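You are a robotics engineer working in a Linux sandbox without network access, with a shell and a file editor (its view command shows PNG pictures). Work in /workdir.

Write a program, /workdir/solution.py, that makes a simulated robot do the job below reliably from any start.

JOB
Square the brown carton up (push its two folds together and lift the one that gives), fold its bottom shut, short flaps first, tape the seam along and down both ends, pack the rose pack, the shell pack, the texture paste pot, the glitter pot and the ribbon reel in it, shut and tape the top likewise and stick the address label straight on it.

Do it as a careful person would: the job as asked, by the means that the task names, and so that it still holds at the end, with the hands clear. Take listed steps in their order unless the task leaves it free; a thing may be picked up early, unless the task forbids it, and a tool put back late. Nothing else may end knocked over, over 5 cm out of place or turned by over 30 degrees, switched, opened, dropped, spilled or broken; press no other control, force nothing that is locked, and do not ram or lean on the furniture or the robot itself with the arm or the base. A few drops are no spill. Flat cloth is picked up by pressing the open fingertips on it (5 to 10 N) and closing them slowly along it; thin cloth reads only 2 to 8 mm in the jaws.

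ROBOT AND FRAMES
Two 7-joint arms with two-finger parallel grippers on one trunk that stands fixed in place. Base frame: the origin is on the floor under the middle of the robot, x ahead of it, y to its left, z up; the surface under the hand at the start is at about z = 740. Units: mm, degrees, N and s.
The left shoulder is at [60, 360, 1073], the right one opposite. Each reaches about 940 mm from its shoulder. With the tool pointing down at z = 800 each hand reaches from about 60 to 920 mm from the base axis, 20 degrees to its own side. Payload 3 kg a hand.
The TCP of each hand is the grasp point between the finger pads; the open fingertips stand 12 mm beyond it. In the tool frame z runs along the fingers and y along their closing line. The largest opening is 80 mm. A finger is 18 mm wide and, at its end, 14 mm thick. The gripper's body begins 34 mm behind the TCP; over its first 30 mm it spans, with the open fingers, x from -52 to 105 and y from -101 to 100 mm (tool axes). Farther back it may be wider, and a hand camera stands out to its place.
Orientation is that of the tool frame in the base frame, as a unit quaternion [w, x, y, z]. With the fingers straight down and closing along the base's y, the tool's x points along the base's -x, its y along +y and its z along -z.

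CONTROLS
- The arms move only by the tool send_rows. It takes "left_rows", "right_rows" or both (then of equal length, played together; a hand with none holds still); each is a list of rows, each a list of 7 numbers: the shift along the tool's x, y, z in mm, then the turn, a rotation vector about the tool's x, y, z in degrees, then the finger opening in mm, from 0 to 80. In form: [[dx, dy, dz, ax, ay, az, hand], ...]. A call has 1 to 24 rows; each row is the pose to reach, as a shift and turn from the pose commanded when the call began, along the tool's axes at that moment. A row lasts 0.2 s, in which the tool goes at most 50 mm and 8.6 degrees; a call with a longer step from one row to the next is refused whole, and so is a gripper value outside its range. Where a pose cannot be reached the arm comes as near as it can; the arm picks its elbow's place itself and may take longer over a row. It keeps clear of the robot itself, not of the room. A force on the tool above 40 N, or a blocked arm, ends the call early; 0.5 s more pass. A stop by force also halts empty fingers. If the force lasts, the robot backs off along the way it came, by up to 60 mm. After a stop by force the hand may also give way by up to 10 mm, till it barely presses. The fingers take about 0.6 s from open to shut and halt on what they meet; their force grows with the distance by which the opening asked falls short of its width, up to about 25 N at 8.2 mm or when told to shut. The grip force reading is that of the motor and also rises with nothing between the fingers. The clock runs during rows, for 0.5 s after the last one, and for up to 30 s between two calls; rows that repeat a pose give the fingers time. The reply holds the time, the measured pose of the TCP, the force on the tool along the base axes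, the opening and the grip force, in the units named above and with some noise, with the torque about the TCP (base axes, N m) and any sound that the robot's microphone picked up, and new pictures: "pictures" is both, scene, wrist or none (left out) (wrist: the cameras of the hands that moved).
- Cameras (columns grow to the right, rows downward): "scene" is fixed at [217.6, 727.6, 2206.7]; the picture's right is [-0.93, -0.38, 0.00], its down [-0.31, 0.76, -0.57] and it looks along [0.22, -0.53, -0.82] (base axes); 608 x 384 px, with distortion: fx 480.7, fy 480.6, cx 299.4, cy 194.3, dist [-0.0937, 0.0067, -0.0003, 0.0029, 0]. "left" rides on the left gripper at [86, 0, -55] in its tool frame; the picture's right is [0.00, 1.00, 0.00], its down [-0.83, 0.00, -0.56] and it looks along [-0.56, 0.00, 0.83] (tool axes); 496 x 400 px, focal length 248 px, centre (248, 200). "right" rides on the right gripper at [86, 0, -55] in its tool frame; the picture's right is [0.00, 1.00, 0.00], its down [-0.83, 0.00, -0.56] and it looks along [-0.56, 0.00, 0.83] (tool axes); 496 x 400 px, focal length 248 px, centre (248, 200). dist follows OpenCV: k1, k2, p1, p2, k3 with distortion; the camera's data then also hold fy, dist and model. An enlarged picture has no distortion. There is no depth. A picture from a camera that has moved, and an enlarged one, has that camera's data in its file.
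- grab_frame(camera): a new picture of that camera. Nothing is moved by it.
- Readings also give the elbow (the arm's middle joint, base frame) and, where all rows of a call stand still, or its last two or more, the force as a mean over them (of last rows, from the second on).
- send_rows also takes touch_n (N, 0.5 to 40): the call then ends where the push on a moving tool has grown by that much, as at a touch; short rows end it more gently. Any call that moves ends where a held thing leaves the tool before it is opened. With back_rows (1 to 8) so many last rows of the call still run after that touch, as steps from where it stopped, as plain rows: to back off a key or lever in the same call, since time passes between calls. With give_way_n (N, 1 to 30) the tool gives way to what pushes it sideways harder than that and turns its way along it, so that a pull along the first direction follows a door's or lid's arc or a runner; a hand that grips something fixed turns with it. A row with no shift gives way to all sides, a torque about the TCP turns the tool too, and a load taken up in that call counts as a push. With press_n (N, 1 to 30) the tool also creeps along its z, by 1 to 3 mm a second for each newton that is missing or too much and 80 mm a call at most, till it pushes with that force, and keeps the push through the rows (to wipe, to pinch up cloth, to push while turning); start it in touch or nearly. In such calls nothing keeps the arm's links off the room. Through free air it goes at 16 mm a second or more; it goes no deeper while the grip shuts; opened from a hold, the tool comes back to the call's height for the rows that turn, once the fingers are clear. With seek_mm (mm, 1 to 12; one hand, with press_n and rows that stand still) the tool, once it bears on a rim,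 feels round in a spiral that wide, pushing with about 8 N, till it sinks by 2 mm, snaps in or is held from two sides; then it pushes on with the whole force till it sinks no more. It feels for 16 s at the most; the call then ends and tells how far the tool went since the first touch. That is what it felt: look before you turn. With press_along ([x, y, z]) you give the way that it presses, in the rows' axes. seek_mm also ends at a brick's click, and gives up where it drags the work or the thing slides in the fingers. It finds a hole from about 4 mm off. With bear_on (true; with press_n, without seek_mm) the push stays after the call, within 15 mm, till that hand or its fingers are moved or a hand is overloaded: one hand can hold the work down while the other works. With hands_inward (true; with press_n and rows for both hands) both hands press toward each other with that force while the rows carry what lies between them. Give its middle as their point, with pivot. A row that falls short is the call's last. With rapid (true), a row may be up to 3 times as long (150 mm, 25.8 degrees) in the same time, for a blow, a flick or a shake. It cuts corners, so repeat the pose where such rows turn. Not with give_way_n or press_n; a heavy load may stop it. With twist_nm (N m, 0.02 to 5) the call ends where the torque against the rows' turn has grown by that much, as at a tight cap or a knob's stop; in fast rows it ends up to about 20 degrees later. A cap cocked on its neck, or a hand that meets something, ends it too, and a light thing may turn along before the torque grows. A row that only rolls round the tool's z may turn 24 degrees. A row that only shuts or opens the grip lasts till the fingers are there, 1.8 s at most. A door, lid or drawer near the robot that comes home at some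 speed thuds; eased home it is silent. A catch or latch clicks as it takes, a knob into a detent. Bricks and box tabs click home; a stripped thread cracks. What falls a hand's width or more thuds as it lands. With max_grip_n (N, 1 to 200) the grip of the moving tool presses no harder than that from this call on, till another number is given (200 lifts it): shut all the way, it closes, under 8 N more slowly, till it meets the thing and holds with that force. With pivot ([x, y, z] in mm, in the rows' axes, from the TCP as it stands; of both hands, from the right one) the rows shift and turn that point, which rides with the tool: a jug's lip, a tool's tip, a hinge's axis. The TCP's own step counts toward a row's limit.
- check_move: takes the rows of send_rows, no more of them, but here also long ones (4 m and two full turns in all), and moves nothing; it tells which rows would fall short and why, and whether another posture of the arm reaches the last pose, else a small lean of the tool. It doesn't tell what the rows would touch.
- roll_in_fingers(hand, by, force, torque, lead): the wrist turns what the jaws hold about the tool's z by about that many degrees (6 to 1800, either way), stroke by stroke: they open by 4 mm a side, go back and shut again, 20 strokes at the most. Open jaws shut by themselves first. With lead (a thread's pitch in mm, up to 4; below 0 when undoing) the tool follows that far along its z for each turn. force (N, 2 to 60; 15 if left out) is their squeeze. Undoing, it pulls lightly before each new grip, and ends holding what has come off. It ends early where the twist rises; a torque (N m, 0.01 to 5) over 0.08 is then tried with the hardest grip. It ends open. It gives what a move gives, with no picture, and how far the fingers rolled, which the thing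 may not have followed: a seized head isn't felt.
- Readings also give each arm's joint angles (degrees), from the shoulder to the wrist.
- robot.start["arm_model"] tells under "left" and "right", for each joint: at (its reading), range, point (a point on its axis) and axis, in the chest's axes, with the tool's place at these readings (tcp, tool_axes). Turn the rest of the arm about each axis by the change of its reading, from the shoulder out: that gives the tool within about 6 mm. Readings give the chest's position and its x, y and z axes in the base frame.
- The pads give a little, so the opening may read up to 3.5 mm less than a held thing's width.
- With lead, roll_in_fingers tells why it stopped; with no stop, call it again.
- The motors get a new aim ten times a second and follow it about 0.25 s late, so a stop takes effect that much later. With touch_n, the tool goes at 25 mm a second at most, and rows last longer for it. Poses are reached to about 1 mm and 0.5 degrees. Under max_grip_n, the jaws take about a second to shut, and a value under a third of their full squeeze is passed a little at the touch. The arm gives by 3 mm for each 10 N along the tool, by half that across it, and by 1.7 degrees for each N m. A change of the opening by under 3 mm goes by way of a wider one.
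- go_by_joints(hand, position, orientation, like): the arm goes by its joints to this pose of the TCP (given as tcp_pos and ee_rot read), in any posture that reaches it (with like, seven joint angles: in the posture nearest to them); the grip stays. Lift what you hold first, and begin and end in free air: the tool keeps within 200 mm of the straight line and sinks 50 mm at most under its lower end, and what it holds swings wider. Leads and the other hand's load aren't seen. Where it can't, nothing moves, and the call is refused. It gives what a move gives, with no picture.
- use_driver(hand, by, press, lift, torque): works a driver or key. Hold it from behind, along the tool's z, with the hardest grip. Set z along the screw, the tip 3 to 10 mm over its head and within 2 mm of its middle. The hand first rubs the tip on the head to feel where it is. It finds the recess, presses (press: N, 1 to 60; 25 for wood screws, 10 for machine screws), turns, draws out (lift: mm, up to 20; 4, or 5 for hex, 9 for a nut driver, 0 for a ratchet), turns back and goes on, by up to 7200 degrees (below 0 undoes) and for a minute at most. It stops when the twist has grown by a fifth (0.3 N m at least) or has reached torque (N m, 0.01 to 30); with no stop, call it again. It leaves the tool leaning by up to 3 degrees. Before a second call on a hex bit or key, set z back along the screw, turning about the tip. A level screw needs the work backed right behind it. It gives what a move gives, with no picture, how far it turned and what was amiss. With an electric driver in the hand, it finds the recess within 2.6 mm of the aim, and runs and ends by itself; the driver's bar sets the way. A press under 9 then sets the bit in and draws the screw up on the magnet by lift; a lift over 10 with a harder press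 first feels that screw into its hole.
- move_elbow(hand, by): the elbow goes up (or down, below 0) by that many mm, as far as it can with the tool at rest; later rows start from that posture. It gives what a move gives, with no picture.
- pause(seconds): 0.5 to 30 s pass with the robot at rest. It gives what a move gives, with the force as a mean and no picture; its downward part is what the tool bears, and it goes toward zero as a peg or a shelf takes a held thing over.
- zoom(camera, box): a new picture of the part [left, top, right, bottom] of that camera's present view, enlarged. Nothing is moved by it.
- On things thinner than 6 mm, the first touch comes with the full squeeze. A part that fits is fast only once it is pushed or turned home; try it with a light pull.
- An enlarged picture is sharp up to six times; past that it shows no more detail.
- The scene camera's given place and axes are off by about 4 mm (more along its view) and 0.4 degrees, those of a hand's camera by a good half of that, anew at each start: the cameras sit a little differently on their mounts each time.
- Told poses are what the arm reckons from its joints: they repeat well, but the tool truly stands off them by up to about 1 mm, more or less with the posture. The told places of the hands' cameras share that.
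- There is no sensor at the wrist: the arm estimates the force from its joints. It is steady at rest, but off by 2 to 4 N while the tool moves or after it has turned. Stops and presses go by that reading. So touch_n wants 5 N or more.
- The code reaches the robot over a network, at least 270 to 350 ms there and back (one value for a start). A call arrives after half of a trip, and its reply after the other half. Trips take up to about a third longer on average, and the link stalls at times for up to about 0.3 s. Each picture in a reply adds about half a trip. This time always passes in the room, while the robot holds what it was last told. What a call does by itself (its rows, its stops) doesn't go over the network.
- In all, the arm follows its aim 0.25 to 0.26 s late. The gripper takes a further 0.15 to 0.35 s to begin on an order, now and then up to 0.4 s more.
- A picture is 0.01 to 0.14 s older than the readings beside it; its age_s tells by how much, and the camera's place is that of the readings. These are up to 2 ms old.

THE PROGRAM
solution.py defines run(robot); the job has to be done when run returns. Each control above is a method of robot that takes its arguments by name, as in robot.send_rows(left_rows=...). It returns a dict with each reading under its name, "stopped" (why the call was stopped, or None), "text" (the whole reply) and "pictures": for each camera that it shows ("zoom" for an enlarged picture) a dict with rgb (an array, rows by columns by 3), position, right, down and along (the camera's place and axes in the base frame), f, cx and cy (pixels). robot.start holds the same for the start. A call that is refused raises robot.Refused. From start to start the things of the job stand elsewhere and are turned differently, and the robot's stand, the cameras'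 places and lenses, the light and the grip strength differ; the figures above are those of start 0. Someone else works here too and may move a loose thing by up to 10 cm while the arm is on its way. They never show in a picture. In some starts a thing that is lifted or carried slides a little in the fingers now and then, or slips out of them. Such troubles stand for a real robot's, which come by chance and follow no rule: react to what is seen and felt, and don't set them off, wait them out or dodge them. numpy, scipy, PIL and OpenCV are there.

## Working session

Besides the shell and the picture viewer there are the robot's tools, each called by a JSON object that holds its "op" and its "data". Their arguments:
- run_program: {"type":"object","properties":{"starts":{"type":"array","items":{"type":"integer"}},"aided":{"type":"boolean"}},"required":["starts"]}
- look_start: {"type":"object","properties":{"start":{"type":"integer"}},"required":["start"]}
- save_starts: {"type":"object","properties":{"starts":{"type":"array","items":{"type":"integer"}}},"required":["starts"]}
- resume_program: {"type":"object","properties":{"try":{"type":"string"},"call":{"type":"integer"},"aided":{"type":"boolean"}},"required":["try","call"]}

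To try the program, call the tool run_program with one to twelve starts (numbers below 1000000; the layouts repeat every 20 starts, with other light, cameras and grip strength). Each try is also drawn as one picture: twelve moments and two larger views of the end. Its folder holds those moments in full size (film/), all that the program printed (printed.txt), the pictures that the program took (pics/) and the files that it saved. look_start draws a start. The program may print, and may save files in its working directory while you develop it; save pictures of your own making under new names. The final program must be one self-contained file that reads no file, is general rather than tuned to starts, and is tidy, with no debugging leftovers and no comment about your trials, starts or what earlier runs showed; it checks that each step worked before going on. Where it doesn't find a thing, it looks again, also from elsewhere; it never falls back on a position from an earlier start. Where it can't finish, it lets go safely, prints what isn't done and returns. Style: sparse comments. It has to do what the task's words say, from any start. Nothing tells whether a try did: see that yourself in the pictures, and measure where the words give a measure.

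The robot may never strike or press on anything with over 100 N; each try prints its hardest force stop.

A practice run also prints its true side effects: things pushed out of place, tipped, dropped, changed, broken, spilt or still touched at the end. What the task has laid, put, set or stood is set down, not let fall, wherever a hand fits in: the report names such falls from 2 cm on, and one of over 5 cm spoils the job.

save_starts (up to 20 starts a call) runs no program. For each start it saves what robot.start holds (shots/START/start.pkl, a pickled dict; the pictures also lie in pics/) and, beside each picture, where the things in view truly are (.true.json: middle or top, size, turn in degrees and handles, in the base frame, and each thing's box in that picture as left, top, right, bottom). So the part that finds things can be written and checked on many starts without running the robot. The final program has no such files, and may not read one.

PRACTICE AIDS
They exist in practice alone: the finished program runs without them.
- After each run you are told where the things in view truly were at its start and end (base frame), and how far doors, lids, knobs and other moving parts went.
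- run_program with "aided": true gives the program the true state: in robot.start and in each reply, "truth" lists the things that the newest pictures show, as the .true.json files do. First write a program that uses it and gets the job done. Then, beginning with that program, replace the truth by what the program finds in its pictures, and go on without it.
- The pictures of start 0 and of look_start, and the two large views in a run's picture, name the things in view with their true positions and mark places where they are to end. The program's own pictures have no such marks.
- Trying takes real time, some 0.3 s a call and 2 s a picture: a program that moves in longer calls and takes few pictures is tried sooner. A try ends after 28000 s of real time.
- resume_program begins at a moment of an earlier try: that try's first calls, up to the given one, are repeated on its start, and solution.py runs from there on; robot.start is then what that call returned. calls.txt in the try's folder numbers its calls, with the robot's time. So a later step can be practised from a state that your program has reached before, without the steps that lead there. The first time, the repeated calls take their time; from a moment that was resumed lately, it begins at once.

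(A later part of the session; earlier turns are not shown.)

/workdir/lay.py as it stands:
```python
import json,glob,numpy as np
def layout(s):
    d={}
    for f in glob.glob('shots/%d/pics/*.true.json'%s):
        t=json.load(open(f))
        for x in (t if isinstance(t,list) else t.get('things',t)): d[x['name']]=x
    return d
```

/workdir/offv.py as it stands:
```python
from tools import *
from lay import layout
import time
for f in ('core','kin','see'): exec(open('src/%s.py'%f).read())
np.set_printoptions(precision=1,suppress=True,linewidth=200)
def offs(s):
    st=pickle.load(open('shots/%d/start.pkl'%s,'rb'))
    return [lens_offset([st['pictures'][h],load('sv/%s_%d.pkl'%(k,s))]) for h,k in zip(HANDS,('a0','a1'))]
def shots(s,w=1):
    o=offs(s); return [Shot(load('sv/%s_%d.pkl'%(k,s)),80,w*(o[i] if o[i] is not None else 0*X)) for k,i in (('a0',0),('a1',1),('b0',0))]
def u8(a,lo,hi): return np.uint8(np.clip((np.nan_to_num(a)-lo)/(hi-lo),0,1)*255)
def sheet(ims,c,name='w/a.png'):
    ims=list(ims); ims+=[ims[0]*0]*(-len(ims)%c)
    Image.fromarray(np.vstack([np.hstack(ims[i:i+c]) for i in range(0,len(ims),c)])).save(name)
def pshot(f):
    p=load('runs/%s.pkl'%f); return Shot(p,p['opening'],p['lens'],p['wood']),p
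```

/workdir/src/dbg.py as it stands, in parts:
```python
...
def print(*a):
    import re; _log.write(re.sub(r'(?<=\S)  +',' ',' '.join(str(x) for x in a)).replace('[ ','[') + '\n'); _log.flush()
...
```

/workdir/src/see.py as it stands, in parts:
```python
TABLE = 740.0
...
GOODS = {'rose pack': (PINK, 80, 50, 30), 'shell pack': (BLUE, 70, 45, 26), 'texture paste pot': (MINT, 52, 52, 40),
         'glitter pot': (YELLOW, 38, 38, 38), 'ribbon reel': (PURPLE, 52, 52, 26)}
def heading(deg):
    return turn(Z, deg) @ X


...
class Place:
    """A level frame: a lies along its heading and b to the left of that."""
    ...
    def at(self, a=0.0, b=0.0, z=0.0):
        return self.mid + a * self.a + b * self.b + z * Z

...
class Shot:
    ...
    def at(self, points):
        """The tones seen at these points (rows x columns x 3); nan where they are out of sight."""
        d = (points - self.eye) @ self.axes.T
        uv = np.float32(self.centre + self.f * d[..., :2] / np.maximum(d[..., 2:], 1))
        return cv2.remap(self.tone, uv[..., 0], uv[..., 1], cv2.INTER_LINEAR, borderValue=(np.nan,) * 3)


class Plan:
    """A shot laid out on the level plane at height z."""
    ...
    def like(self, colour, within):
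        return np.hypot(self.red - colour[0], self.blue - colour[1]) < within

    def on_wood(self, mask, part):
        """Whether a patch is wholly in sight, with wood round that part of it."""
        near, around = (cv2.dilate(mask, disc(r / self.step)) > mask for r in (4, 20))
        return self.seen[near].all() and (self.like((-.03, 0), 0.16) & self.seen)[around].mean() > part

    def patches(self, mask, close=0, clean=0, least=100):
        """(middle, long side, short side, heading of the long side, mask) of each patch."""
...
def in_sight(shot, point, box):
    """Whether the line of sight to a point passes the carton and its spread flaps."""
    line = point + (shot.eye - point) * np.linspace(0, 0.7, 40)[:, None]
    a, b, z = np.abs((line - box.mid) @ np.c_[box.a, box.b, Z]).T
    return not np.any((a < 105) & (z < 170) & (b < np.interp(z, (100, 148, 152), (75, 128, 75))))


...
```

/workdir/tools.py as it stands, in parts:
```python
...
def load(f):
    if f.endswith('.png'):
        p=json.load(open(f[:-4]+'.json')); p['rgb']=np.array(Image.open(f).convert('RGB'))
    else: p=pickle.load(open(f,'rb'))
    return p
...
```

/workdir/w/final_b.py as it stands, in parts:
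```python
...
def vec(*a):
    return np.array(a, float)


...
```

```bash
cd /workdir; cat src/spy.py; grep -n "PICK\|DROP\|==\|Stuck\|could not" runs/094_start345/printed.txt | head -60; grep -n "PICK\|DROP\| p[0-9]" runs/094_start345/log.txt | sed -n 1,150p | cut -c1-150
```

```text
import traceback
NAMES='survey slide square stand fold1 tape1 flip spread rose shell paste glitter reel lift fold2 tape2 label'.split()
_gih=gun_in_hand
def gun_in_hand(shot,p,R):
    r=_gih(shot,p,R); x=T(Spy.me.rep,'teal tape gun'); print('    in hand',r,x and (R.T@(x['centre']-p),x['tilt']),'grip',Spy.me.last['right_grip_force']); return r
class Link:
    def __init__(s,robot):
        s.r=robot; s.Refused=robot.Refused; s.start=dict(robot.start); s.n=0
        if 'arm_model' not in s.start: s.start.update(ARM0)
    def __getattr__(s,k):
        def f(**a):
            r=getattr(s.r,k)(**a); s.n+=1
            if k in('send_rows','go_by_joints','move_elbow'):
                st=[x for x in traceback.extract_stack()[:-1] if x.name not in('play','path','move','steps','run','<module>','_run_code','_run_module_as_main')]
                t='%d t%.0f %s'%(s.n,r['time'],'/'.join(x.name for x in st[-3:])+':%d'%st[-1].lineno if st else '')+(' JUMP' if k!='send_rows' else '')
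                u=''
                for h in HANDS:
                    if h+'_rows' in a or a.get('hand')==h:
                        t+=' | %s %s F%s w%.1f'%(h[0],np.round(r[h+'_tcp_pos']).astype(int),np.round(r.get(h+'_mean force',r[h+'_force'])).astype(int),r[h+'_grip_width'])
                        q=np.array(r[h+'_joint angles']); w=Spy.me.chain[h].forward(q[None])[2][0,4,2]-TABLE; u+=' %s%s%d%s'%(h[0],q.round().astype(int),w,' LOW'*int(w<150))
                t+=' ##'+u
                print('  .',t.replace(' ##',' '+' '.join(l for l in r['text'].split('\n') if l.startswith('heard'))+'##')); note(r)
            return r
        return f
class Spy(Packer):
    count=0
    def __init__(self,robot):
        super().__init__(Link(robot)); self.where={}; Spy.me=self
    def picture(self,h):
        self.rep=self.robot.grab_frame(camera=h); p=self.rep['pictures'][h]; self.count+=1
        st=[x.name for x in traceback.extract_stack()[:-1] if x.name not in('steps','run','<module>','_run_code','_run_module_as_main','shot','peer')]
        pickle.dump(dict(p,truth=self.rep.get('truth'),lens=self.lens[h],wood=self.wood[h],opening=self.width(h),hand=h,step=self.step,by=st,poses={k:self.pose(k) for k in HANDS},near=getattr(self,'box',None) and self.box.__dict__),open('p%02d.pkl'%self.count,'wb'))
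        print('  p%d'%self.count,h,'/'.join(st))
        for x in self.rep.get('truth') or []:
            if x['name'] in list(GOODS)+[LABEL,'teal tape gun','order board','label feeder','carton leaflet']:
                c=np.array(x['centre']); o=self.where.get(x['name'])
                if o is not None and np.linalg.norm(c-o)>4: print('    moved',x['name'],o,'->',c,x['yaw'],x['tilt'],x['foot_top_z'])
                self.where[x['name']]=c
        return p
    def see_flat(self):
        r=super().see_flat(); tell(self.rep,'flat',r); return r
    def see_box(self,*a,**k):
        r=super().see_box(*a,**k); tell(self.rep,'f%.2f'%r.fit,r); return r
    def spy(self,tag,name=None):
        r=zoomat(self,'right',self.box.at(0,33,115),150,name) if name else self.robot.grab_frame(camera='left')
        x=T(r,LABEL)
        if x: print('   ',tag,x['centre'],x['yaw'],x['tilt'],x['foot_top_z'])
    def mark(self,name):
        print('==',name,'t=%.1f'%self.last['time'])
        d={k:(('P',v.mid.tolist(),float(v.deg),float(v.skew)) if isinstance(v,Place) else v) for k,v in self.__dict__.items() if k in ('lens','wood','box','gun','packed','station','grip')}
        d['things']={k:(v.mid.tolist(),float(v.deg)) for k,v in self.things.items()}
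        d['front']=self.bench.front
        pickle.dump(d,open('st_%s.pkl'%name,'wb'))
    def restore(self,b):
        d=pickle.loads(b); self.bench=Bench.__new__(Bench); self.bench.front=d.pop('front')
        self.things={k:Place(m,g,m[2]) for k,(m,g) in d.pop('things',{}).items()}
        for k,v in d.items(): setattr(self,k,Place(v[1],v[2],v[1][2]) if isinstance(v,tuple) else v)
        self.box.skew=d['box'][3]; self.step='x'
def steps(A,a='survey',b='label'):
    for name,(_,f,*k) in list(zip(NAMES,A.steps()))[NAMES.index(a):NAMES.index(b)+1]:
        A.step=name
        try: f(*k)
        except Exception as e:
            print('FAILED',name,repr(e),'/'.join('%s:%d'%(x.name,x.lineno) for x in traceback.extract_tb(e.__traceback__)[1:]))
            for c in ('scene','left','right'): tell(snap(A,c,'f0'+c))
            return False
        A.mark(name)
    return True
2:  p1 right survey
4:  p2 left survey
5:  p3 right survey
9:  p4 right slide_flat/see_flat/see_flat
18:  p5 right slide_flat/see_flat/see_flat
44:  p6 right square/see_sleeve
56:  p7 right stand_up/carry/see_box/see_box
65:  p8 right stand_up/carry/see_box/see_box
76:  p9 right fold/see_box/see_box
85:  p10 right fold/see_box/see_box
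101:  p11 right fold/see_box/see_box
106:  p12 right tape/use_gun/take_gun
115:  p13 right tape/use_gun/roll_tape
139:  p14 right tape/see_box/see_box
142:  p15 right tape/<genexpr>/see_tape
145:  p16 right tape/<genexpr>/see_tape
149:  p17 right turn_over/see_box/see_box
161:  p18 right turn_over/see_box/see_box
173:  p19 right turn_over/see_box/see_box
185:  p20 right spread/see_spread/see_box/see_box
191:  p21 left pack/take/find/hunt
192:  PICK rose pack [539.6 110.6 776. ] None -0.4 right 50 [0.02, -0.37, -0.93]
197:  p22 right pack/take/feel
205:  DROP rose pack 9 14
212:  p23 right pack/see_spread/see_box/see_box
218:  p24 left pack/hunt
221:  p25 left pack/hunt
223:  p26 left pack/hunt
225:  p27 left pack/hunt
228:  p28 left pack/hunt
230:  p29 left pack/take/find/hunt
233:  p30 left pack/take/find/hunt
235:  p31 left pack/take/find/hunt
237:  p32 left pack/take/find/hunt
239:  p33 left pack/take/find/hunt
240:  PICK rose pack [398.4 417.2 776. ] None -8.0 left 50 [-0.37, 0.0, -0.93]
243:  p34 left pack/take/feel
246:  p35 left pack/take/find/hunt
249:  p36 left pack/take/find/hunt
251:  p37 left pack/take/find/hunt
253:  p38 left pack/take/find/hunt
255:  p39 left pack/take/find/hunt
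256:  PICK rose pack [398.4 417.3 776. ] None -5.0 left 50 [-0.37, 0.0, -0.93]
259:  p40 left pack/take/feel
262:  p41 left pack/take/find/hunt
265:  p42 left pack/take/find/hunt
267:  p43 left pack/take/find/hunt
269:  p44 left pack/take/find/hunt
271:  p45 left pack/take/find/hunt
272:  PICK rose pack [398.3 417.5 776. ] None -10.1 left 50 [-0.37, 0.02, -0.93]
275:  p46 left pack/take/feel
278:  p47 left pack/take/find/hunt
281:  p48 left pack/take/find/hunt
283:  p49 left pack/take/find/hunt
285:  p50 left pack/take/find/hunt
287:  p51 left pack/take/find/hunt
288:  PICK rose pack [397.4 417.9 776. ] None -9.3 left 50 [-0.37, 0.01, -0.93]
291:  p52 left pack/take/feel
294:  p53 left pack/take/find/hunt
297:  p54 left pack/take/find/hunt
299:  p55 left pack/take/find/hunt
301:  p56 left pack/take/find/hunt
303:  p57 left pack/take/find/hunt
304:  PICK rose pack [398.4 417.3 776. ] None -7.0 left 50 [-0.37, 0.0, -0.93]
307:  p58 left pack/take/feel
310:  p59 left pack/take/find/hunt
312:  p60 left pack/take/find/hunt
315:  p61 left pack/take/find/hunt
317:  p62 left pack/take/find/hunt
319:  p63 left pack/take/find/hunt
321:  p64 left pack/take/find/hunt
323:  p65 left pack/take/find/hunt
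326:  p66 left pack/take/find/hunt
328:  p67 left pack/take/find/hunt
330:  p68 left pack/take/find/hunt
332:  p69 left pack/take/find/hunt
333:  PICK rose pack [399.3 419.5 776. ] None -3.0 left 50 [-0.37, 0.0, -0.93]
336:  p70 left pack/take/feel
344:  p71 left pack/take/find/hunt
345:  PICK shell pack [533.9 230.7 772. ] None -2.9 left 45 [0.03, -0.57, -0.82]
348:  p72 left pack/take/feel
356:  DROP shell pack 9 17
361:  p73 right pack/see_spread/see_box/see_box
367:  p74 left pack/take/find/hunt
370:  p75 left pack/take/find/hunt
372:  p76 left pack/take/find/hunt
373:  PICK shell pack [566.7 -62.4 772. ] None -3.4 right 45 [-0.07, -0.58, -0.81]
378:  p77 right pack/take/feel
388:  p78 left pack/take/find/hunt
389:  PICK shell pack [568.5 -62.8 772. ] None -3.1 right 45 [-0.07, -0.58, -0.81]
394:  p79 right pack/take/feel
408:  p80 right pack/see_spread/see_box/see_box
415:  p81 left pack/take/find/hunt
416:  PICK texture paste pot [450.7 86.4 786. ] None -2.9 left 52 [-0.12, -0.12, -0.98]
419:  p82 left pack/take/feel
427:  DROP texture paste pot 18 19
432:  p83 right pack/see_spread/see_box/see_box
438:  p84 left pack/hunt
441:  p85 left pack/hunt
443:  p86 left pack/hunt
445:  p87 left pack/hunt
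447:  p88 left pack/hunt
450:  p89 right pack/hunt
452:  p90 right pack/hunt
454:  p91 right pack/hunt
456:  p92 right pack/hunt
460:  p93 left pack/take/find/hunt
461:  PICK glitter pot [446.8 166.4 784. ] None -3.9 right 38 [-0.09, -0.15, -0.98]
466:  p94 right pack/take/feel
472:  p95 left pack/take/find/hunt
475:  p96 left pack/take/find/hunt
476:  PICK glitter pot [452.3 92.8 784. ] None -2.7 right 38 [-0.0, -0.17, -0.98]
481:  p97 right pack/take/feel
489:  DROP glitter pot 5 12
495:  p98 right pack/see_spread/see_box/see_box
501:  p99 left pack/take/find/hunt
504:  p100 left pack/take/find/hunt
506:  p101 left pack/take/find/hunt
508:  p102 left pack/take/find/hunt
510:  p103 left pack/take/find/hunt
513:  p104 right pack/take/find/hunt
515:  p105 right pack/take/find/hunt
517:  p106 right pack/take/find/hunt
519:  p107 right pack/take/find/hunt
526:  p108 left pack/take/find/hunt
527:  PICK ribbon reel [442.5 245.8 772. ] None -0.3 left 52 [0.0, 0.12, -0.99]
530:  p109 left pack/take/feel
538:  DROP ribbon reel 6 17
543:  p110 right pack/see_spread/see_box/see_box
549:  p111 left pack/take/find/hunt
551:  p112 left pack/take/find/hunt
552:  PICK ribbon reel [481.7 -1.8 772. ] None -4.8 left 52 [0.0, 0.12, -0.99]
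555:  p113 left pack/take/feel
571:  p114 right pack/see_spread/see_box/see_box
576:  p115 right raise_flaps/see_spread/see_box/see_box
588:  p116 right raise_flaps/see_box/see_box
598:  p117 right fold/see_box/see_box
607:  p118 right fold/see_box/see_box
626:  p119 right fold/see_box/see_box
636:  p120 right tape/use_gun/take_gun
645:  p121 right tape/use_gun/roll_tape
669:  p122 right tape/see_box/see_box
672:  p123 right tape/<genexpr>/see_tape
674:  p124 right tape/<genexpr>/see_tape
```

```bash
cd /workdir; python3 - <<E
from offv import *
ims=[np.asarray(load('runs/094_start345/p%02d.pkl'%k)['rgb']) for k in (28,34,23,99,100,101,104,105,98)]
sheet(ims,3)
E
```

```text
(no output)
```

View /workdir/w/a.png

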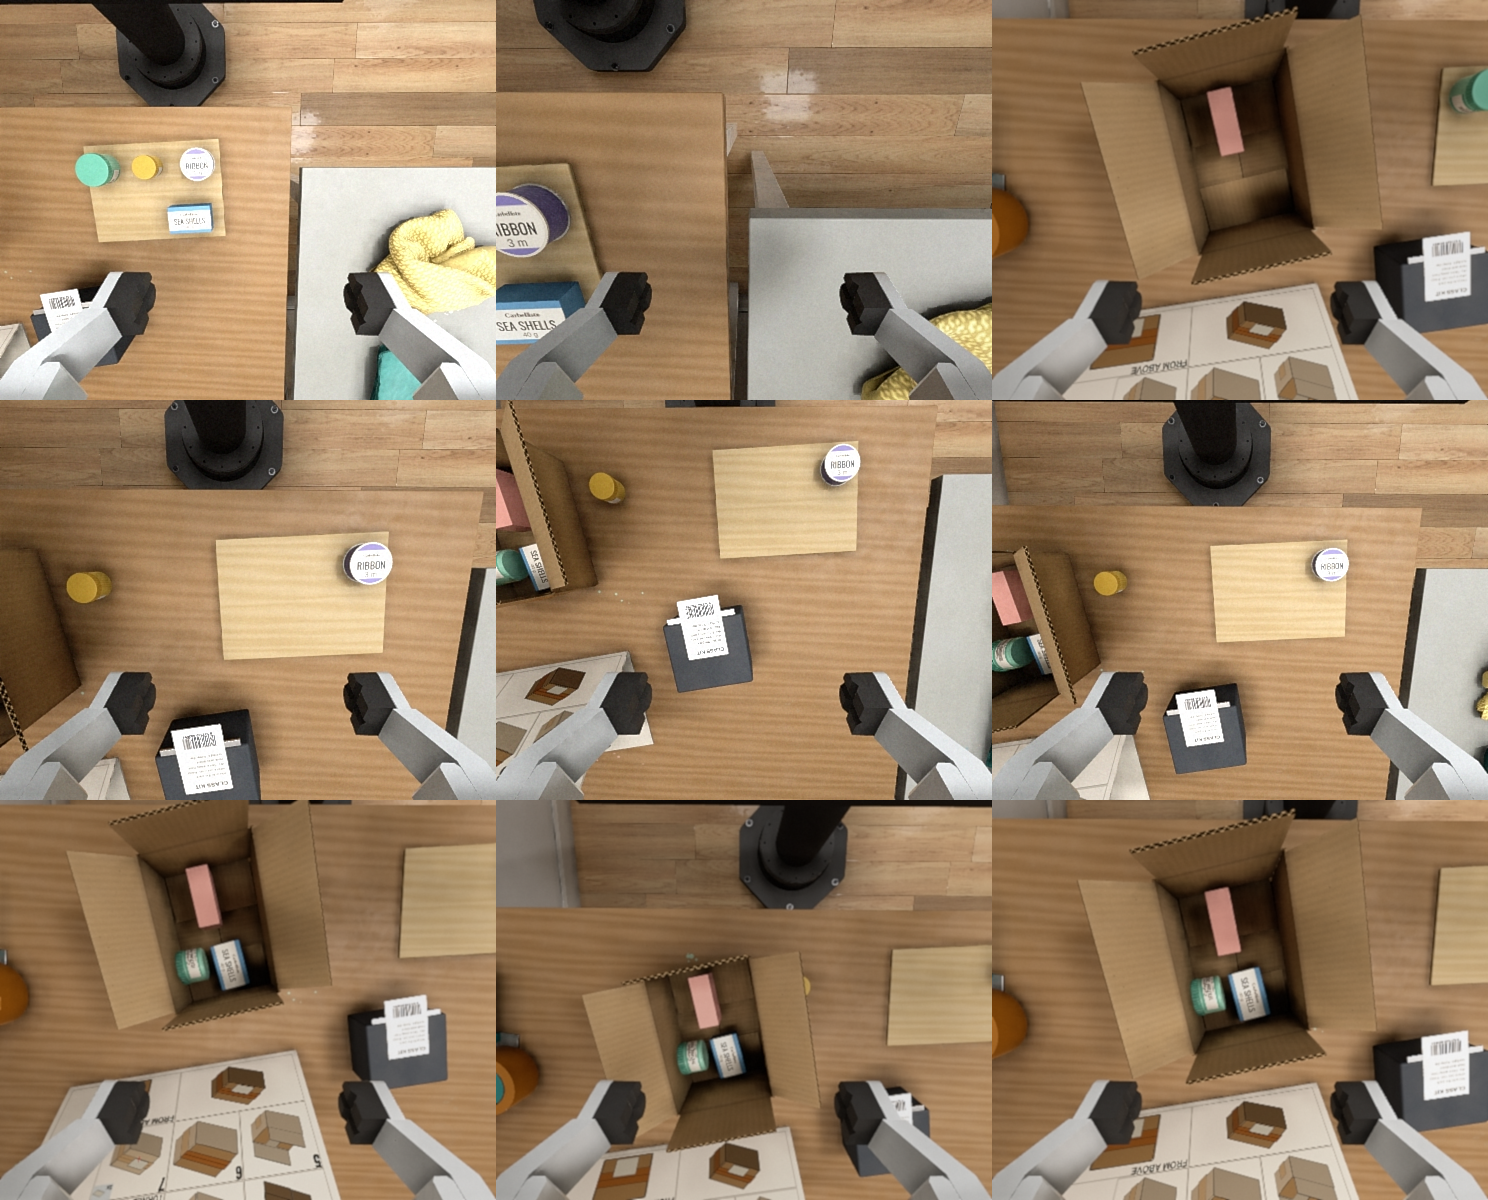

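```bash
cd /workdir; python3 - <<E
from offv import *
name='glitter pot'
for k in (99,100,101):
    shot,p=pshot('094_start345/p%02d'%k); n=p['near']; box=Place(n['mid'],n['deg'],TABLE)
    colour,length,width,hh=GOODS[name]
    near=vec(*shot.eye[:2],TABLE+6+hh); within=420
    plan=Plan(shot,near[2],near-within,near+within,1.0)
    print(k,shot.eye,box.mid,box.deg,[ (x['centre']) for x in p['truth'] if x['name']==name])
    for spread in (0.2,0.25,0.3,0.35):
        tinted=plan.like(colour,spread)
        for *_,mask in plan.patches(tinted&plan.seen&(plan.light>-1.2),close=3,clean=6,least=500):
            bright=plan.light>np.percentile(plan.light[mask>0],85)-0.22
            for mid,long,short,deg,top in plan.patches((mask>0)&bright,close=4,clean=7,least=500):
                radius=np.sqrt(top.sum()/np.pi)
                print('  ',spread,mid,long,short,plan.on_wood(top,0.3),in_sight(shot,mid,box),np.mean(np.linalg.norm(plan.points[top>0]-mid,axis=1)>radius))
    c=vec(473,-113,778); print(np.round(shot.at(c[None,None])*100))
E
cat w/evg.py; cat w/evg2.py; cat w/evg3.py
```

```text
99 [ 431.    92.1 1082.7] [ 540.2 -243.5  740. ] 10.5 [[473.0, -113.0, 759.0]]
   0.2 [ 472.5 -103.9  784. ] 44.0 35.0 False True 0.08359375
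   0.2 [ 539.8 -190.   784. ] 235.55303955078125 64.59343719482422 False False 0.4246308163833937
   0.25 [ 497.8 -105.4  784. ] 118.85665893554688 56.14015579223633 True True 0.3941191005683222
   0.25 [ 406.7 -146.   784. ] 98.15910339355469 58.20591735839844 False True 0.31088992974238877
   0.25 [ 487.9 -185.8  784. ] 119.33914184570312 46.17645263671875 False False 0.31310190369540875
   0.3 [ 327.8 -165.1  784. ] 30.4105281829834 30.321086883544922 False True 0.10828877005347594
   0.3 [ 449.5 -111.1  784. ] 223.31976318359375 93.22393798828125 False True 0.4628566381061744
   0.3 [ 466.  -190.1  784. ] 71.89594268798828 32.3885612487793 False False 0.27810335641981887
   0.35 [683.2 153.4 784. ] 220.7073974609375 117.38724517822266 False True 0.4615268784821563
   0.35 [ 472.1 -101.5  784. ] 49.02933883666992 35.55562210083008 True True 0.11413043478260869
   0.35 [401.3 -29.2 784. ] 325.4615783691406 207.70640563964844 False True 0.3889121631057115
[[[ -4.  -0. -68.]]]
100 [ 579.5  100.7 1169.6] [ 540.2 -243.5  740. ] 10.5 [[473.0, -113.0, 759.0]]
   0.2 [ 476.  -107.3  784. ] 36.0 35.0 False True 0.0028763183125599234
   0.2 [ 526.6 -173.9  784. ] 203.26345825195312 45.338623046875 True False 0.5250228668496014
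   0.25 [ 543.4 -102.   784. ] 70.53457641601562 48.51924133300781 True True 0.4222445898339205
   0.25 [ 511.5 -130.2  784. ] 221.17495727539062 137.736083984375 True True 0.5927054174213733
   0.3 [ 778.8 -204.7  784. ] 56.3833122253418 28.724872589111328 False True 0.23501577287066247
   0.3 [541.4 -88.3 784. ] 89.89191436767578 36.564056396484375 True True 0.35587026039287345
   0.3 [ 440.6 -144.3  784. ] 179.46011352539062 117.27277374267578 True True 0.3244649601342845
   0.3 [ 652.3 -220.6  784. ] 30.122753143310547 25.173004150390625 True True 0.12796208530805686
   0.35 [627.2  55.3 784. ] 67.40706634521484 24.849849700927734 True True 0.45785876993166286
   0.35 [876.5  95.7 784. ] 356.0 244.0 False True 0.17317768786893944
   0.35 [ 476.  -107.8  784. ] 35.0 35.0 False True 0.010805500982318271
   0.35 [ 498.5 -212.7  784. ] 255.97186279296875 29.564434051513672 False False 0.6640751538710722
   0.35 [563.6 -95.  784. ] 525.747802734375 269.6059265136719 False True 0.6190865712338105
[[[ -3.  -1. -62.]]]
101 [ 427.8   98.8 1169.1] [ 540.2 -243.5  740. ] 10.5 [[473.0, -113.0, 759.0]]
   0.2 [ 473.1 -104.6  784. ] 43.413597106933594 35.42465591430664 True True 0.0840534171249018
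   0.2 [ 525.  -178.4  784. ] 207.14830017089844 58.45709991455078 False False 0.4529508873297565
   0.2 [ 692.1 -282.2  784. ] 100.74671173095703 53.07720184326172 False False 0.2626072961373391
   0.25 [ 527.2 -118.4  784. ] 49.7166633605957 20.80584716796875 True True 0.37561576354679804
   0.25 [ 481.4 -194.9  784. ] 196.297607421875 181.18447875976562 True False 0.4512889186474724
   0.25 [ 690.4 -276.3  784. ] 112.09632873535156 55.11494827270508 False False 0.29600967351874247
   0.3 [633.9  53.7 784. ] 33.22737503051758 20.858062744140625 True True 0.1703958691910499
   0.3 [ 296.8 -219.2  784. ] 36.0 30.0 True True 0.16932515337423312
   0.3 [ 468.1 -183.4  784. ] 74.17277526855469 30.512544631958008 False False 0.33809785596481584
   0.3 [ 442.2 -154.   784. ] 259.4852294921875 143.2441864013672 False True 0.5948609883760452
   0.3 [ 690.9 -276.3  784. ] 112.42569732666016 56.059146881103516 False False 0.29684868895838346
   0.35 [764.8  99.3 784. ] 327.0 164.0 False True 0.5757589285714285
   0.35 [ 472.9 -101.1  784. ] 50.477718353271484 37.38679122924805 True True 0.11168495803744351
   0.35 [503.8  -9.4 784. ] 320.979248046875 242.43646240234375 False True 0.740733045212766
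   0.35 [ 251.8 -188.7  784. ] 83.0 56.0 False True 0.22168284789644013
   0.35 [ 535.6 -214.5  784. ] 231.75804138183594 22.89061737060547 False False 0.6737777777777778
   0.35 [ 685.9 -287.1  784. ] 123.25404357910156 55.718101501464844 False False 0.2826647900539526
[[[  5.  -0. -60.]]]
from offv import *
import glob,collections,multiprocessing as mp,warnings,os
warnings.simplefilter('ignore'); cv2.setNumThreads(1); np.set_printoptions(precision=2)
def one(f):
    p=load(f)
    if not p.get('truth') or p.get('wood') is None or not({'hunt','feel'}&set(p.get('by',[]))): return []
    sh,p=pshot(f[5:-4]); box=Place(p['near']['mid'],p['near']['deg'],TABLE); out=[]
    T={x['name']:x for x in p['truth']}
    for n in GOODS:
        x=T.get(n); feel='feel' in p['by']
        if feel and p['step'] not in n: continue
        up=x and x['tilt']<5 and x['foot_top_z'][0]<747 and np.linalg.norm(box.mid[:2]-x['centre'][:2])>130
        top=x and vec(*x['centre'][:2],x['foot_top_z'][1])
        if feel and not up: continue
        r=find_good(sh,n,top,120,box) if feel else find_good(sh,n,vec(*sh.eye[:2],TABLE+6+GOODS[n][3]),420,box)
        if up and (feel or np.linalg.norm(sh.eye[:2]-top[:2])<200 and in_sight(sh,top,box)):
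            ring=sh.at(top+np.dstack([*np.mgrid[-45:46:15,-45:46:15],np.zeros((7,7))]))
            if not feel and not np.isfinite(ring).all(): continue
            c=np.nanmedian(sh.at(top+np.dstack([*np.mgrid[-8:9,-8:9],np.zeros((17,17))])).reshape(-1,3),axis=0)
            out.append((f[5:-4],n,'feel' if feel else 'hunt',r and np.linalg.norm((r.mid-top)[:2]),c))
        elif r and (not x or np.linalg.norm((r.mid-top)[:2])>30): out.append((f[5:-4],n,'false',0,r.mid))
        if not feel and not r and FALL:
            r=find_fallen(sh,n,box)
            if r and (not x or np.linalg.norm((r.mid-top)[:2])>30 or up): out.append((f[5:-4],n,'falsefallen',0,r.mid))
    return out
def report(fall=False):
    global FALL; FALL=fall
    with mp.Pool(2) as P: R=sum(P.map(one,sorted(glob.glob('runs/0[6-9]*/p*.pkl')+glob.glob('runs/1*/p*.pkl'))),[])
    by=collections.defaultdict(list)
    for r in R: by[r[1:3]].append(r)
    for k,v in sorted(by.items()):
        e=[r[3] for r in v if r[3] is not None]; print(k,len(v),'missed',len(v)-len(e),'err',np.percentile(e,[50,95,100]))
    pickle.dump(R,open('w/evg.pkl','wb')); return R
from offv import *
import glob,collections,multiprocessing as mp,warnings,os
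warnings.simplefilter('ignore'); cv2.setNumThreads(1); np.set_printoptions(precision=2)
def one(f):
    p=load(f)
    if not p.get('truth') or p.get('wood') is None or 'hunt' not in p.get('by',[]): return []
    sh,p=pshot(f[5:-4]); box=Place(p['near']['mid'],p['near']['deg'],TABLE); out=[]
    T={x['name']:x for x in p['truth']}
    for n in GOODS:
        x=T.get(n)
        r=find_good(sh,n,vec(*sh.eye[:2],TABLE+6+GOODS[n][3]),420,box); q=find_fallen(sh,n,box)
        out.append((f[5:-4],n,x and dict(c=np.array(x['centre']),tilt=x['tilt'],z=x['foot_top_z']),sh.eye,box.mid,r and (r.mid,r.fit),q and (q.mid,q.fit,q.fallen)))
    return out
with mp.Pool(2) as P: R=sum(P.map(one,sorted(glob.glob('runs/0[6-9]*/p*.pkl')+glob.glob('runs/1*/p*.pkl'))),[])
pickle.dump(R,open('w/evg2.pkl','wb'))
from offv import *
R=pickle.load(open('w/evg2.pkl','rb'))
for n in GOODS:
    up=[];
    for f,m,x,eye,box,r,q in R:
        if m!=n: continue
        d=lambda k: np.linalg.norm(k[0][:2]-x['c'][:2]) if x else 999
        out=x and np.linalg.norm(box[:2]-x['c'][:2])>130 and x['z'][0]<750
        if r and d(r)>30 and r[0][1]<520: print('FALSE good',f,n,r)
        if q and d(q)>40 and q[0][1]<520: print('FALSE fallen',f,n,q,'good too' if r else '')
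        if out and x['tilt']>5: print('tilted',f,n,x['tilt'],x['z'],'off %.0f'%np.linalg.norm(eye[:2]-x['c'][:2]),r and '%.1f %.1f'%(d(r),r[1]),q and '%.1f %.1f %s'%(d(q),q[1],q[2]))
        if out and x['tilt']<=5 and r: up.append((np.linalg.norm(eye[:2]-x['c'][:2]),r[1],q[1] if q else np.nan))
    up=np.array(up); a=up[up[:,0]<60]; b=up[up[:,0]>=60]
    print('==',n,'near',len(a),np.percentile(a[:,1],[0,5,50]),'fallen too',np.isfinite(a[:,2]).sum(),np.sort(a[:,2]-a[:,1])[:np.isfinite(a[:,2]).sum()][-3:],'far',len(b),np.percentile(b[:,1],[0,5,50]),np.isfinite(b[:,2]).sum())
```

```bash
cd /workdir; python3 - <<E
from offv import *
np.set_printoptions(precision=2)
for k in (99,100,101):
    shot,p=pshot('094_start345/p%02d'%k)
    for r in (26,36):
        ring=np.array([vec(475,-106,784)+r*heading(d) for d in range(0,360,45)])
        print(k,r,shot.at(ring[None])[0].round(2).tolist().__repr__()[:0],'\n',shot.at(ring[None])[0].T)
E
```

```text
99 26  
 [[-0.63 -0.57 -0.23 -0.26 -0.77 -0.88 -0.84 -0.73]
 [ 0.05  0.05 -0.   -0.02  0.07  0.1   0.08  0.06]
 [-0.16 -0.12 -0.56 -0.57 -0.19 -0.23 -0.17 -0.1 ]]
99 36  
 [[-0.67 -0.41 -0.55 -0.8  -0.44 -0.8  -1.18 -1.07]
 [ 0.07  0.05  0.07  0.11  0.03  0.1   0.12  0.13]
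 [-0.19 -0.06 -0.13 -0.22 -0.1  -0.19 -0.15 -0.26]]
100 26  
 [[-1.12 -0.22 -0.26 -0.42 -0.49 -0.53 -0.71 -0.76]
 [ 0.17 -0.04 -0.01  0.02  0.08  0.05  0.07  0.08]
 [-0.25 -0.03 -0.41 -0.13 -0.14 -0.16 -0.17 -0.18]]
100 36  
 [[-0.69 -0.88 -0.58 -0.4  -0.31 -0.48 -0.68 -0.78]
 [ 0.07  0.09  0.07  0.07  0.03  0.03  0.05  0.07]
 [-0.17 -0.25 -0.17 -0.12 -0.07 -0.13 -0.14 -0.18]]
101 26  
 [[-0.43 -0.44 -0.26 -0.09 -0.59 -0.65 -0.62 -0.65]
 [ 0.04  0.02  0.02 -0.04  0.05  0.07  0.05  0.05]
 [-0.06 -0.12 -0.53 -0.38 -0.2  -0.22 -0.13 -0.16]]
101 36  
 [[-0.48 -0.29 -0.37 -0.57 -0.36 -0.71 -0.68 -0.74]
 [ 0.03  0.04  0.03  0.08  0.03  0.11  0.05  0.1 ]
 [-0.15 -0.05 -0.07 -0.12 -0.07 -0.22 -0.19 -0.15]]
```

```bash
cd /workdir; cat ed.py; grep -n "PICK\|DROP\|FAILED\|feel$" runs/094_start351/log.txt | sed -n 1,24p | cut -c1-140; echo; grep -n "PICK\|DROP\|FAILED\|moved" runs/094_start340/log.txt | cut -c1-150 | head -50
```

```text
class F:
    def __init__(s,n): s.n='/workdir/src/%s.py'%n; s.s=open(s.n).read()
    def rep(s,a,b):
        assert s.s.count(a)>=1,a
        s.s=s.s.replace(a,b); s.save(); return s
    def cut(s,a,b,new):
        i=s.s.index(a); j=s.s.index(b,i+1) if b else len(s.s)
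        s.s=s.s[:i]+new+s.s[j:]; s.save(); return s
    def add(s,new): s.s+=new; s.save(); return s
    def save(s): open(s.n,'w').write(s.s)
192:  PICK rose pack [527.6 222.8 776. ] None -0.5 left 50 [0.01, 0.37, -0.93]
195:  p22 left pack/take/feel
203:  DROP rose pack 1 13
227:  PICK rose pack [518.4 127.2 776. ] None -9.6 right 50 [-0.02, -0.37, -0.93]
231:  p30 right pack/take/feel
241:  PICK rose pack [518.4 127.3 776. ] None -10.6 right 50 [-0.02, -0.37, -0.93]
245:  p34 right pack/take/feel
255:  PICK rose pack [518.3 127.5 776. ] None -10.7 right 50 [-0.02, -0.37, -0.93]
259:  p38 right pack/take/feel
269:  PICK rose pack [518.7 127. 776. ] None -10.6 right 50 [-0.02, -0.37, -0.93]
273:  p42 right pack/take/feel
283:  PICK rose pack [518.4 127.3 776. ] None -10.0 right 50 [-0.02, -0.37, -0.93]
287:  p46 right pack/take/feel
297:  PICK rose pack [519.1 127.5 776. ] None -10.3 right 50 [-0.01, -0.25, -0.97]
301:  p50 right pack/take/feel
302:FAILED rose Stuck('the rose pack could not be packed') pack:1301
338:  PICK shell pack [530.3 50.5 813. ] end -12.0 left 45 [-0.0, -0.64, -0.77]
362:  PICK shell pack [530.6 49.4 813. ] end -13.0 left 45 [-0.0, -0.64, -0.77]
385:  PICK shell pack [530.3 49.2 813. ] end -14.0 left 45 [-0.0, -0.64, -0.77]
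408:  PICK shell pack [530.1 49.5 813. ] end -12.0 left 45 [-0.0, -0.64, -0.77]
431:  PICK shell pack [531. 49.4 813. ] end -12.0 left 45 [-0.0, -0.64, -0.77]
454:  PICK shell pack [530.1 50.2 813. ] end -11.0 left 45 [-0.0, -0.64, -0.77]
477:  PICK shell pack [530.1 49.7 813. ] end -11.0 left 45 [-0.0, -0.5, -0.87]
485:FAILED shell Stuck('the shell pack could not be packed') pack:1301

124:    moved teal tape gun [771. -632. 769.] -> [759. -262. 1112.] 95.0 91 [957.0, 1266.0]
200:  PICK rose pack [580.1 126.9 776. ] None -1.6 right 50 [0.07, 0.37, -0.93]
213:  DROP rose pack 7 13
220:    moved rose pack [578. 127. 761.] -> [459. -82. 765.] -64.0 90 [740.0, 790.0]
243:  PICK rose pack [462.3 -82.8 793. ] side -11.6 right 30 [0.23, -0.48, -0.85]
259:    moved rose pack [459. -82. 765.] -> [493. -296. 791.] 13.0 90 [747.0, 835.0]
266:  PICK shell pack [558.2 9. 772. ] None -1.9 right 45 [-0.05, -0.57, -0.82]
279:  DROP shell pack 10 11
285:    moved shell pack [556. 9. 759.] -> [597. -284. 760.] -157.0 0 [747.0, 773.0]
307:    moved teal tape gun [759. -262. 1112.] -> [775. -633. 769.] 17.0 0 [740.0, 798.0]
314:  PICK texture paste pot [671.9 129.9 786. ] None -4.6 right 52 [0.15, -0.09, -0.98]
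327:  DROP texture paste pot 5 14
334:    moved texture paste pot [670. 129. 766.] -> [616. -160. 760.] 55.0 180 [740.0, 780.0]
350:  PICK texture paste pot [618.3 -154.1 786. ] None -12.1 right 52 [-0.09, -0.15, -0.98]
375:    moved rose pack [493. -297. 791.] -> [452. -327. 772.] -7.0 90 [747.0, 797.0]
376:    moved shell pack [597. -284. 760.] -> [555. -347. 760.] 173.0 0 [747.0, 773.0]
387:  PICK texture paste pot [615.9 -160.6 786. ] None -13.5 right 52 [-0.0, -0.17, -0.98]
406:    moved texture paste pot [616. -160. 760.] -> [558. -403. 777.] 140.0 150 [742.0, 813.0]
413:  PICK glitter pot [657.9 52.2 784. ] None -4.8 right 38 [0.15, 0.09, -0.98]
426:  DROP glitter pot 8 18
432:    moved glitter pot [655. 51. 765.] -> [556. -177. 759.] -25.0 0 [740.0, 778.0]
442:  PICK glitter pot [556.4 -177.5 784. ] None -6.8 right 38 [-0.09, -0.15, -0.98]
462:    moved glitter pot [556. -177. 759.] -> [447. -382. 766.] -90.0 0 [747.0, 785.0]
469:  PICK ribbon reel [641.8 -27.4 772. ] None -1.1 right 52 [-0.12, 0.0, -0.99]
482:  DROP ribbon reel 7 22
488:    moved ribbon reel [640. -28. 759.] -> [582. -169. 753.] -34.0 0 [740.0, 766.0]
498:  PICK ribbon reel [581.3 -170.1 772. ] None -1.9 right 52 [0.06, 0.11, -0.99]
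516:    moved ribbon reel [582. -169. 753.] -> [495. -386. 758.] -100.0 4 [743.0, 773.0]
552:    moved texture paste pot [559. -403. 777.] -> [554. -404. 767.] 132.0 180 [747.0, 787.0]
553:    moved glitter pot [449. -383. 766.] -> [445. -382. 766.] -91.0 0 [747.0, 785.0]
554:    moved ribbon reel [496. -387. 758.] -> [492. -388. 758.] -102.0 4 [743.0, 773.0]
560:FAILED fold2 Short('a pose is out of reach') fold:968/ready:179/move:152/path:149/play:123
```

```bash
cd /workdir; grep -n "PICK\|DROP\|FAILED\|==" runs/094_start342/log.txt | cut -c1-150 | sed -n 8,50p
```

```text
189:== spread t=448.1
195:  PICK rose pack [525.5 188.5 776. ] None -0.3 right 50 [0.09, 0.36, -0.93]
208:  DROP rose pack 4 14
224:  PICK rose pack [480.9 -71.5 776. ] None -2.8 right 50 [-0.09, -0.39, -0.92]
254:  PICK rose pack [489. -106.4 776. ] None -2.3 right 50 [-0.06, -0.37, -0.93]
277:== rose t=625.6
282:  PICK shell pack [495.5 72.3 772. ] None -1.1 right 45 [0.14, 0.56, -0.82]
307:  PICK shell pack [491.2 59.2 772. ] None -1.7 right 45 [0.22, 0.53, -0.82]
320:  DROP shell pack 2 17
334:  PICK shell pack [503. -8.7 772. ] None -2.5 right 45 [0.05, 0.57, -0.82]
358:== shell t=778.4
363:  PICK texture paste pot [618. 184.8 786. ] None -6.2 right 52 [0.12, -0.12, -0.98]
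389:  PICK texture paste pot [619.9 189.4 786. ] None -5.4 right 52 [-0.04, 0.17, -0.98]
402:  DROP texture paste pot 6 17
418:  PICK texture paste pot [613.1 -53.8 786. ] None -8.6 right 52 [0.12, -0.12, -0.98]
441:== paste t=943.6
446:  PICK glitter pot [598. 107.8 784. ] None -5.2 right 38 [0.17, 0.04, -0.98]
472:  PICK glitter pot [593.1 113.3 784. ] None -2.6 right 38 [0.17, 0.04, -0.98]
485:  DROP glitter pot 8 22
500:  PICK glitter pot [565.8 -69.3 784. ] None -4.5 right 38 [-0.12, -0.12, -0.98]
524:== glitter t=1107.1
529:  PICK ribbon reel [535.1 99.8 772. ] None -4.3 right 52 [0.0, 0.12, -0.99]
542:  DROP ribbon reel 7 14
559:  PICK ribbon reel [540.6 -154.5 772. ] None -3.5 right 52 [0.03, 0.12, -0.99]
585:== reel t=1216.5
606:== lift t=1250.7
650:== fold2 t=1336.0
776:FAILED tape2 Short('a pose is out of reach') tape:1028/use_gun:1046/roll_tape:1094/path:149/play:123
```

```bash
cd /workdir; sed -n 559,606p runs/094_start342/log.txt | sed 's/##.*//' | cut -c1-190; python3 - <<E
from offv import *
import re
L=open('runs/094_start342/log.txt').read().split('\n')[540:652]
ks=[int(m.group(1)) for l in L for m in [re.match(r'\s+p(\d+) ',l)] if m]; print(ks)
sheet([np.asarray(load('runs/094_start342/p%02d.pkl'%k)['rgb']) for k in ks[-9:]],3)
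E
```

```text
  PICK ribbon reel [540.6 -154.5 772. ] None -3.5 right 52 [0.03, 0.12, -0.99]
  . 485 t1180 take/ready/jump:162 JUMP | r [532 -186 993] F[-1 0 0] w79.5 
  . 486 t1182 pack/take:1246 | r [531 -188 922] F[0 0 1] w79.5 
  p70 right pack/take/feel
  . 488 t1185 pack/take/feel:1228 | r [544 -142 802] F[-1 7 24] w24.8 
  . 489 t1187 pack/take/feel:1229 | r [545 -141 800] F[0 0 3] w0.0 
  . 490 t1188 pack/take/feel:1232 | r [543 -146 801] F[2 2 2] w0.0 
  . 491 t1190 pack/take:1249 | r [540 -154 801] F[-2 2 3] w65.9 
  . 492 t1192 pack/take:1250 | r [540 -154 776] F[1 1 4] w65.9 
  . 493 t1194 pack/take:1251 | r [540 -154 775] F[2 0 3] w50.0 
  . 494 t1197 pack/take:1254 | r [543 -156 1004] F[0 -1 -2] w50.0 
  . 495 t1200 pack/stow/stow:1270 | r [544 -320 1002] F[1 1 -1] w50.0 
  . 496 t1202 pack/stow/stow:1271 | r [543 -318 856] F[2 -2 -1] w50.0 
  . 497 t1206 pack/stow/stow:1274 | r [552 -316 815] F[-2 -3 25] w59.2 
  . 498 t1207 pack/stow/stow:1277 | r [552 -316 815] F[0 -1 6] w59.2 
  . 499 t1209 pack/stow/stow:1279 | r [543 -319 1001] F[0 1 -1] w59.2 
  . 500 t1210 see_box/peer/rise:707 | r [543 -321 1041] F[0 1 0] w59.2 
  . 501 t1215 peer/ready/jump:162 JUMP | r [614 -315 1043] F[-2 2 0] w59.2 
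  . 502 t1216 see_box/see_box/peer:726 | r [614 -316 1043] F[-2 2 -1] w79.9 
  p71 right pack/see_spread/see_box/see_box
    moved rose pack [511. -314. 762.] -> [506. -327. 762.] -176.0 178 [746.0, 779.0]
    moved shell pack [601. -305. 760.] -> [597. -320. 760.] 3.0 0 [747.0, 773.0]
    moved texture paste pot [613. -304. 793.] -> [603. -276. 773.] -173.0 88 [737.0, 808.0]
    moved glitter pot [504. -325. 796.] -> [495. -282. 766.] -1.0 88 [741.0, 790.0]
    moved ribbon reel [541. -154. 753.] -> [555. -312. 788.] 141.0 6 [772.0, 805.0]
     f0.93 true [551. -328. 792.] az -176 up -1.00 th 88 lb=90 kt=-73 ft=-50 ERR [2.7 -1.5] 0.3 skew 2.0
== reel t=1216.5
  . 504 t1219 see_box/peer/ready:179 | r [610 -329 1043] F[-2 2 -1] w79.9 
  p72 right raise_flaps/see_spread/see_box/see_box
     f0.95 true [551. -328. 792.] az -176 up -1.00 th 88 lb=90 kt=-73 ft=-50 ERR [1.4 -4.6] 0.3 skew 2.0
  . 506 t1224 raise_flaps/ready:179 | r [563 -504 1008] F[1 2 1] w0.0 
  . 507 t1227 raise_flaps:1310 | r [562 -478 858] F[-1 1 2] w0.0 
  . 508 t1230 raise_flaps/ready:179 | l [541 -163 1007] F[2 -1 -2] w0.0 
  . 509 t1233 raise_flaps:1310 | l [542 -188 858] F[1 1 -1] w0.0 
  . 510 t1237 raise_flaps:1311 | l [546 -260 906] F[0 1 -1] w0.0 | r [557 -407 905] F[0 1 1] w0.0 
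  . 511 t1239 raise_flaps:1312 | l [541 -196 898] F[0 0 -2] w0.0 | r [561 -472 898] F[0 2 0] w0.0 
  . 512 t1241 raise_flaps/park/rise:707 | l [540 -196 1060] F[0 1 -2] w0.0 
  . 513 t1245 raise_flaps/park/ready:179 | l [410 360 1119] F[0 5 2] w0.0 
  . 514 t1246 see_box/peer/rise:707 | r [561 -471 1060] F[1 2 1] w0.0 
  . 515 t1251 see_box/peer/ready:179 | r [608 -333 1070] F[-1 1 0] w79.5 
  p73 right raise_flaps/see_box/see_box
    moved rose pack [506. -327. 762.] -> [510. -347. 763.] -175.0 176 [745.0, 781.0]
    moved shell pack [597. -320. 760.] -> [600. -340. 760.] 3.0 0 [747.0, 773.0]
    moved texture paste pot [603. -276. 773.] -> [607. -296. 773.] -173.0 88 [737.0, 808.0]
    moved glitter pot [495. -282. 766.] -> [500. -303. 766.] 1.0 88 [740.0, 792.0]
    moved ribbon reel [555. -312. 788.] -> [559. -331. 788.] 141.0 4 [772.0, 803.0]
     f0.82 true [554. -349. 793.] az -176 up -1.00 th 88 lb=90 kt=-72 ft=-40 ERR [-3.3 32.5] 0.2 skew 3.0
== lift t=1250.7
[67, 68, 69, 70, 71, 72, 73, 74, 75, 76]
```

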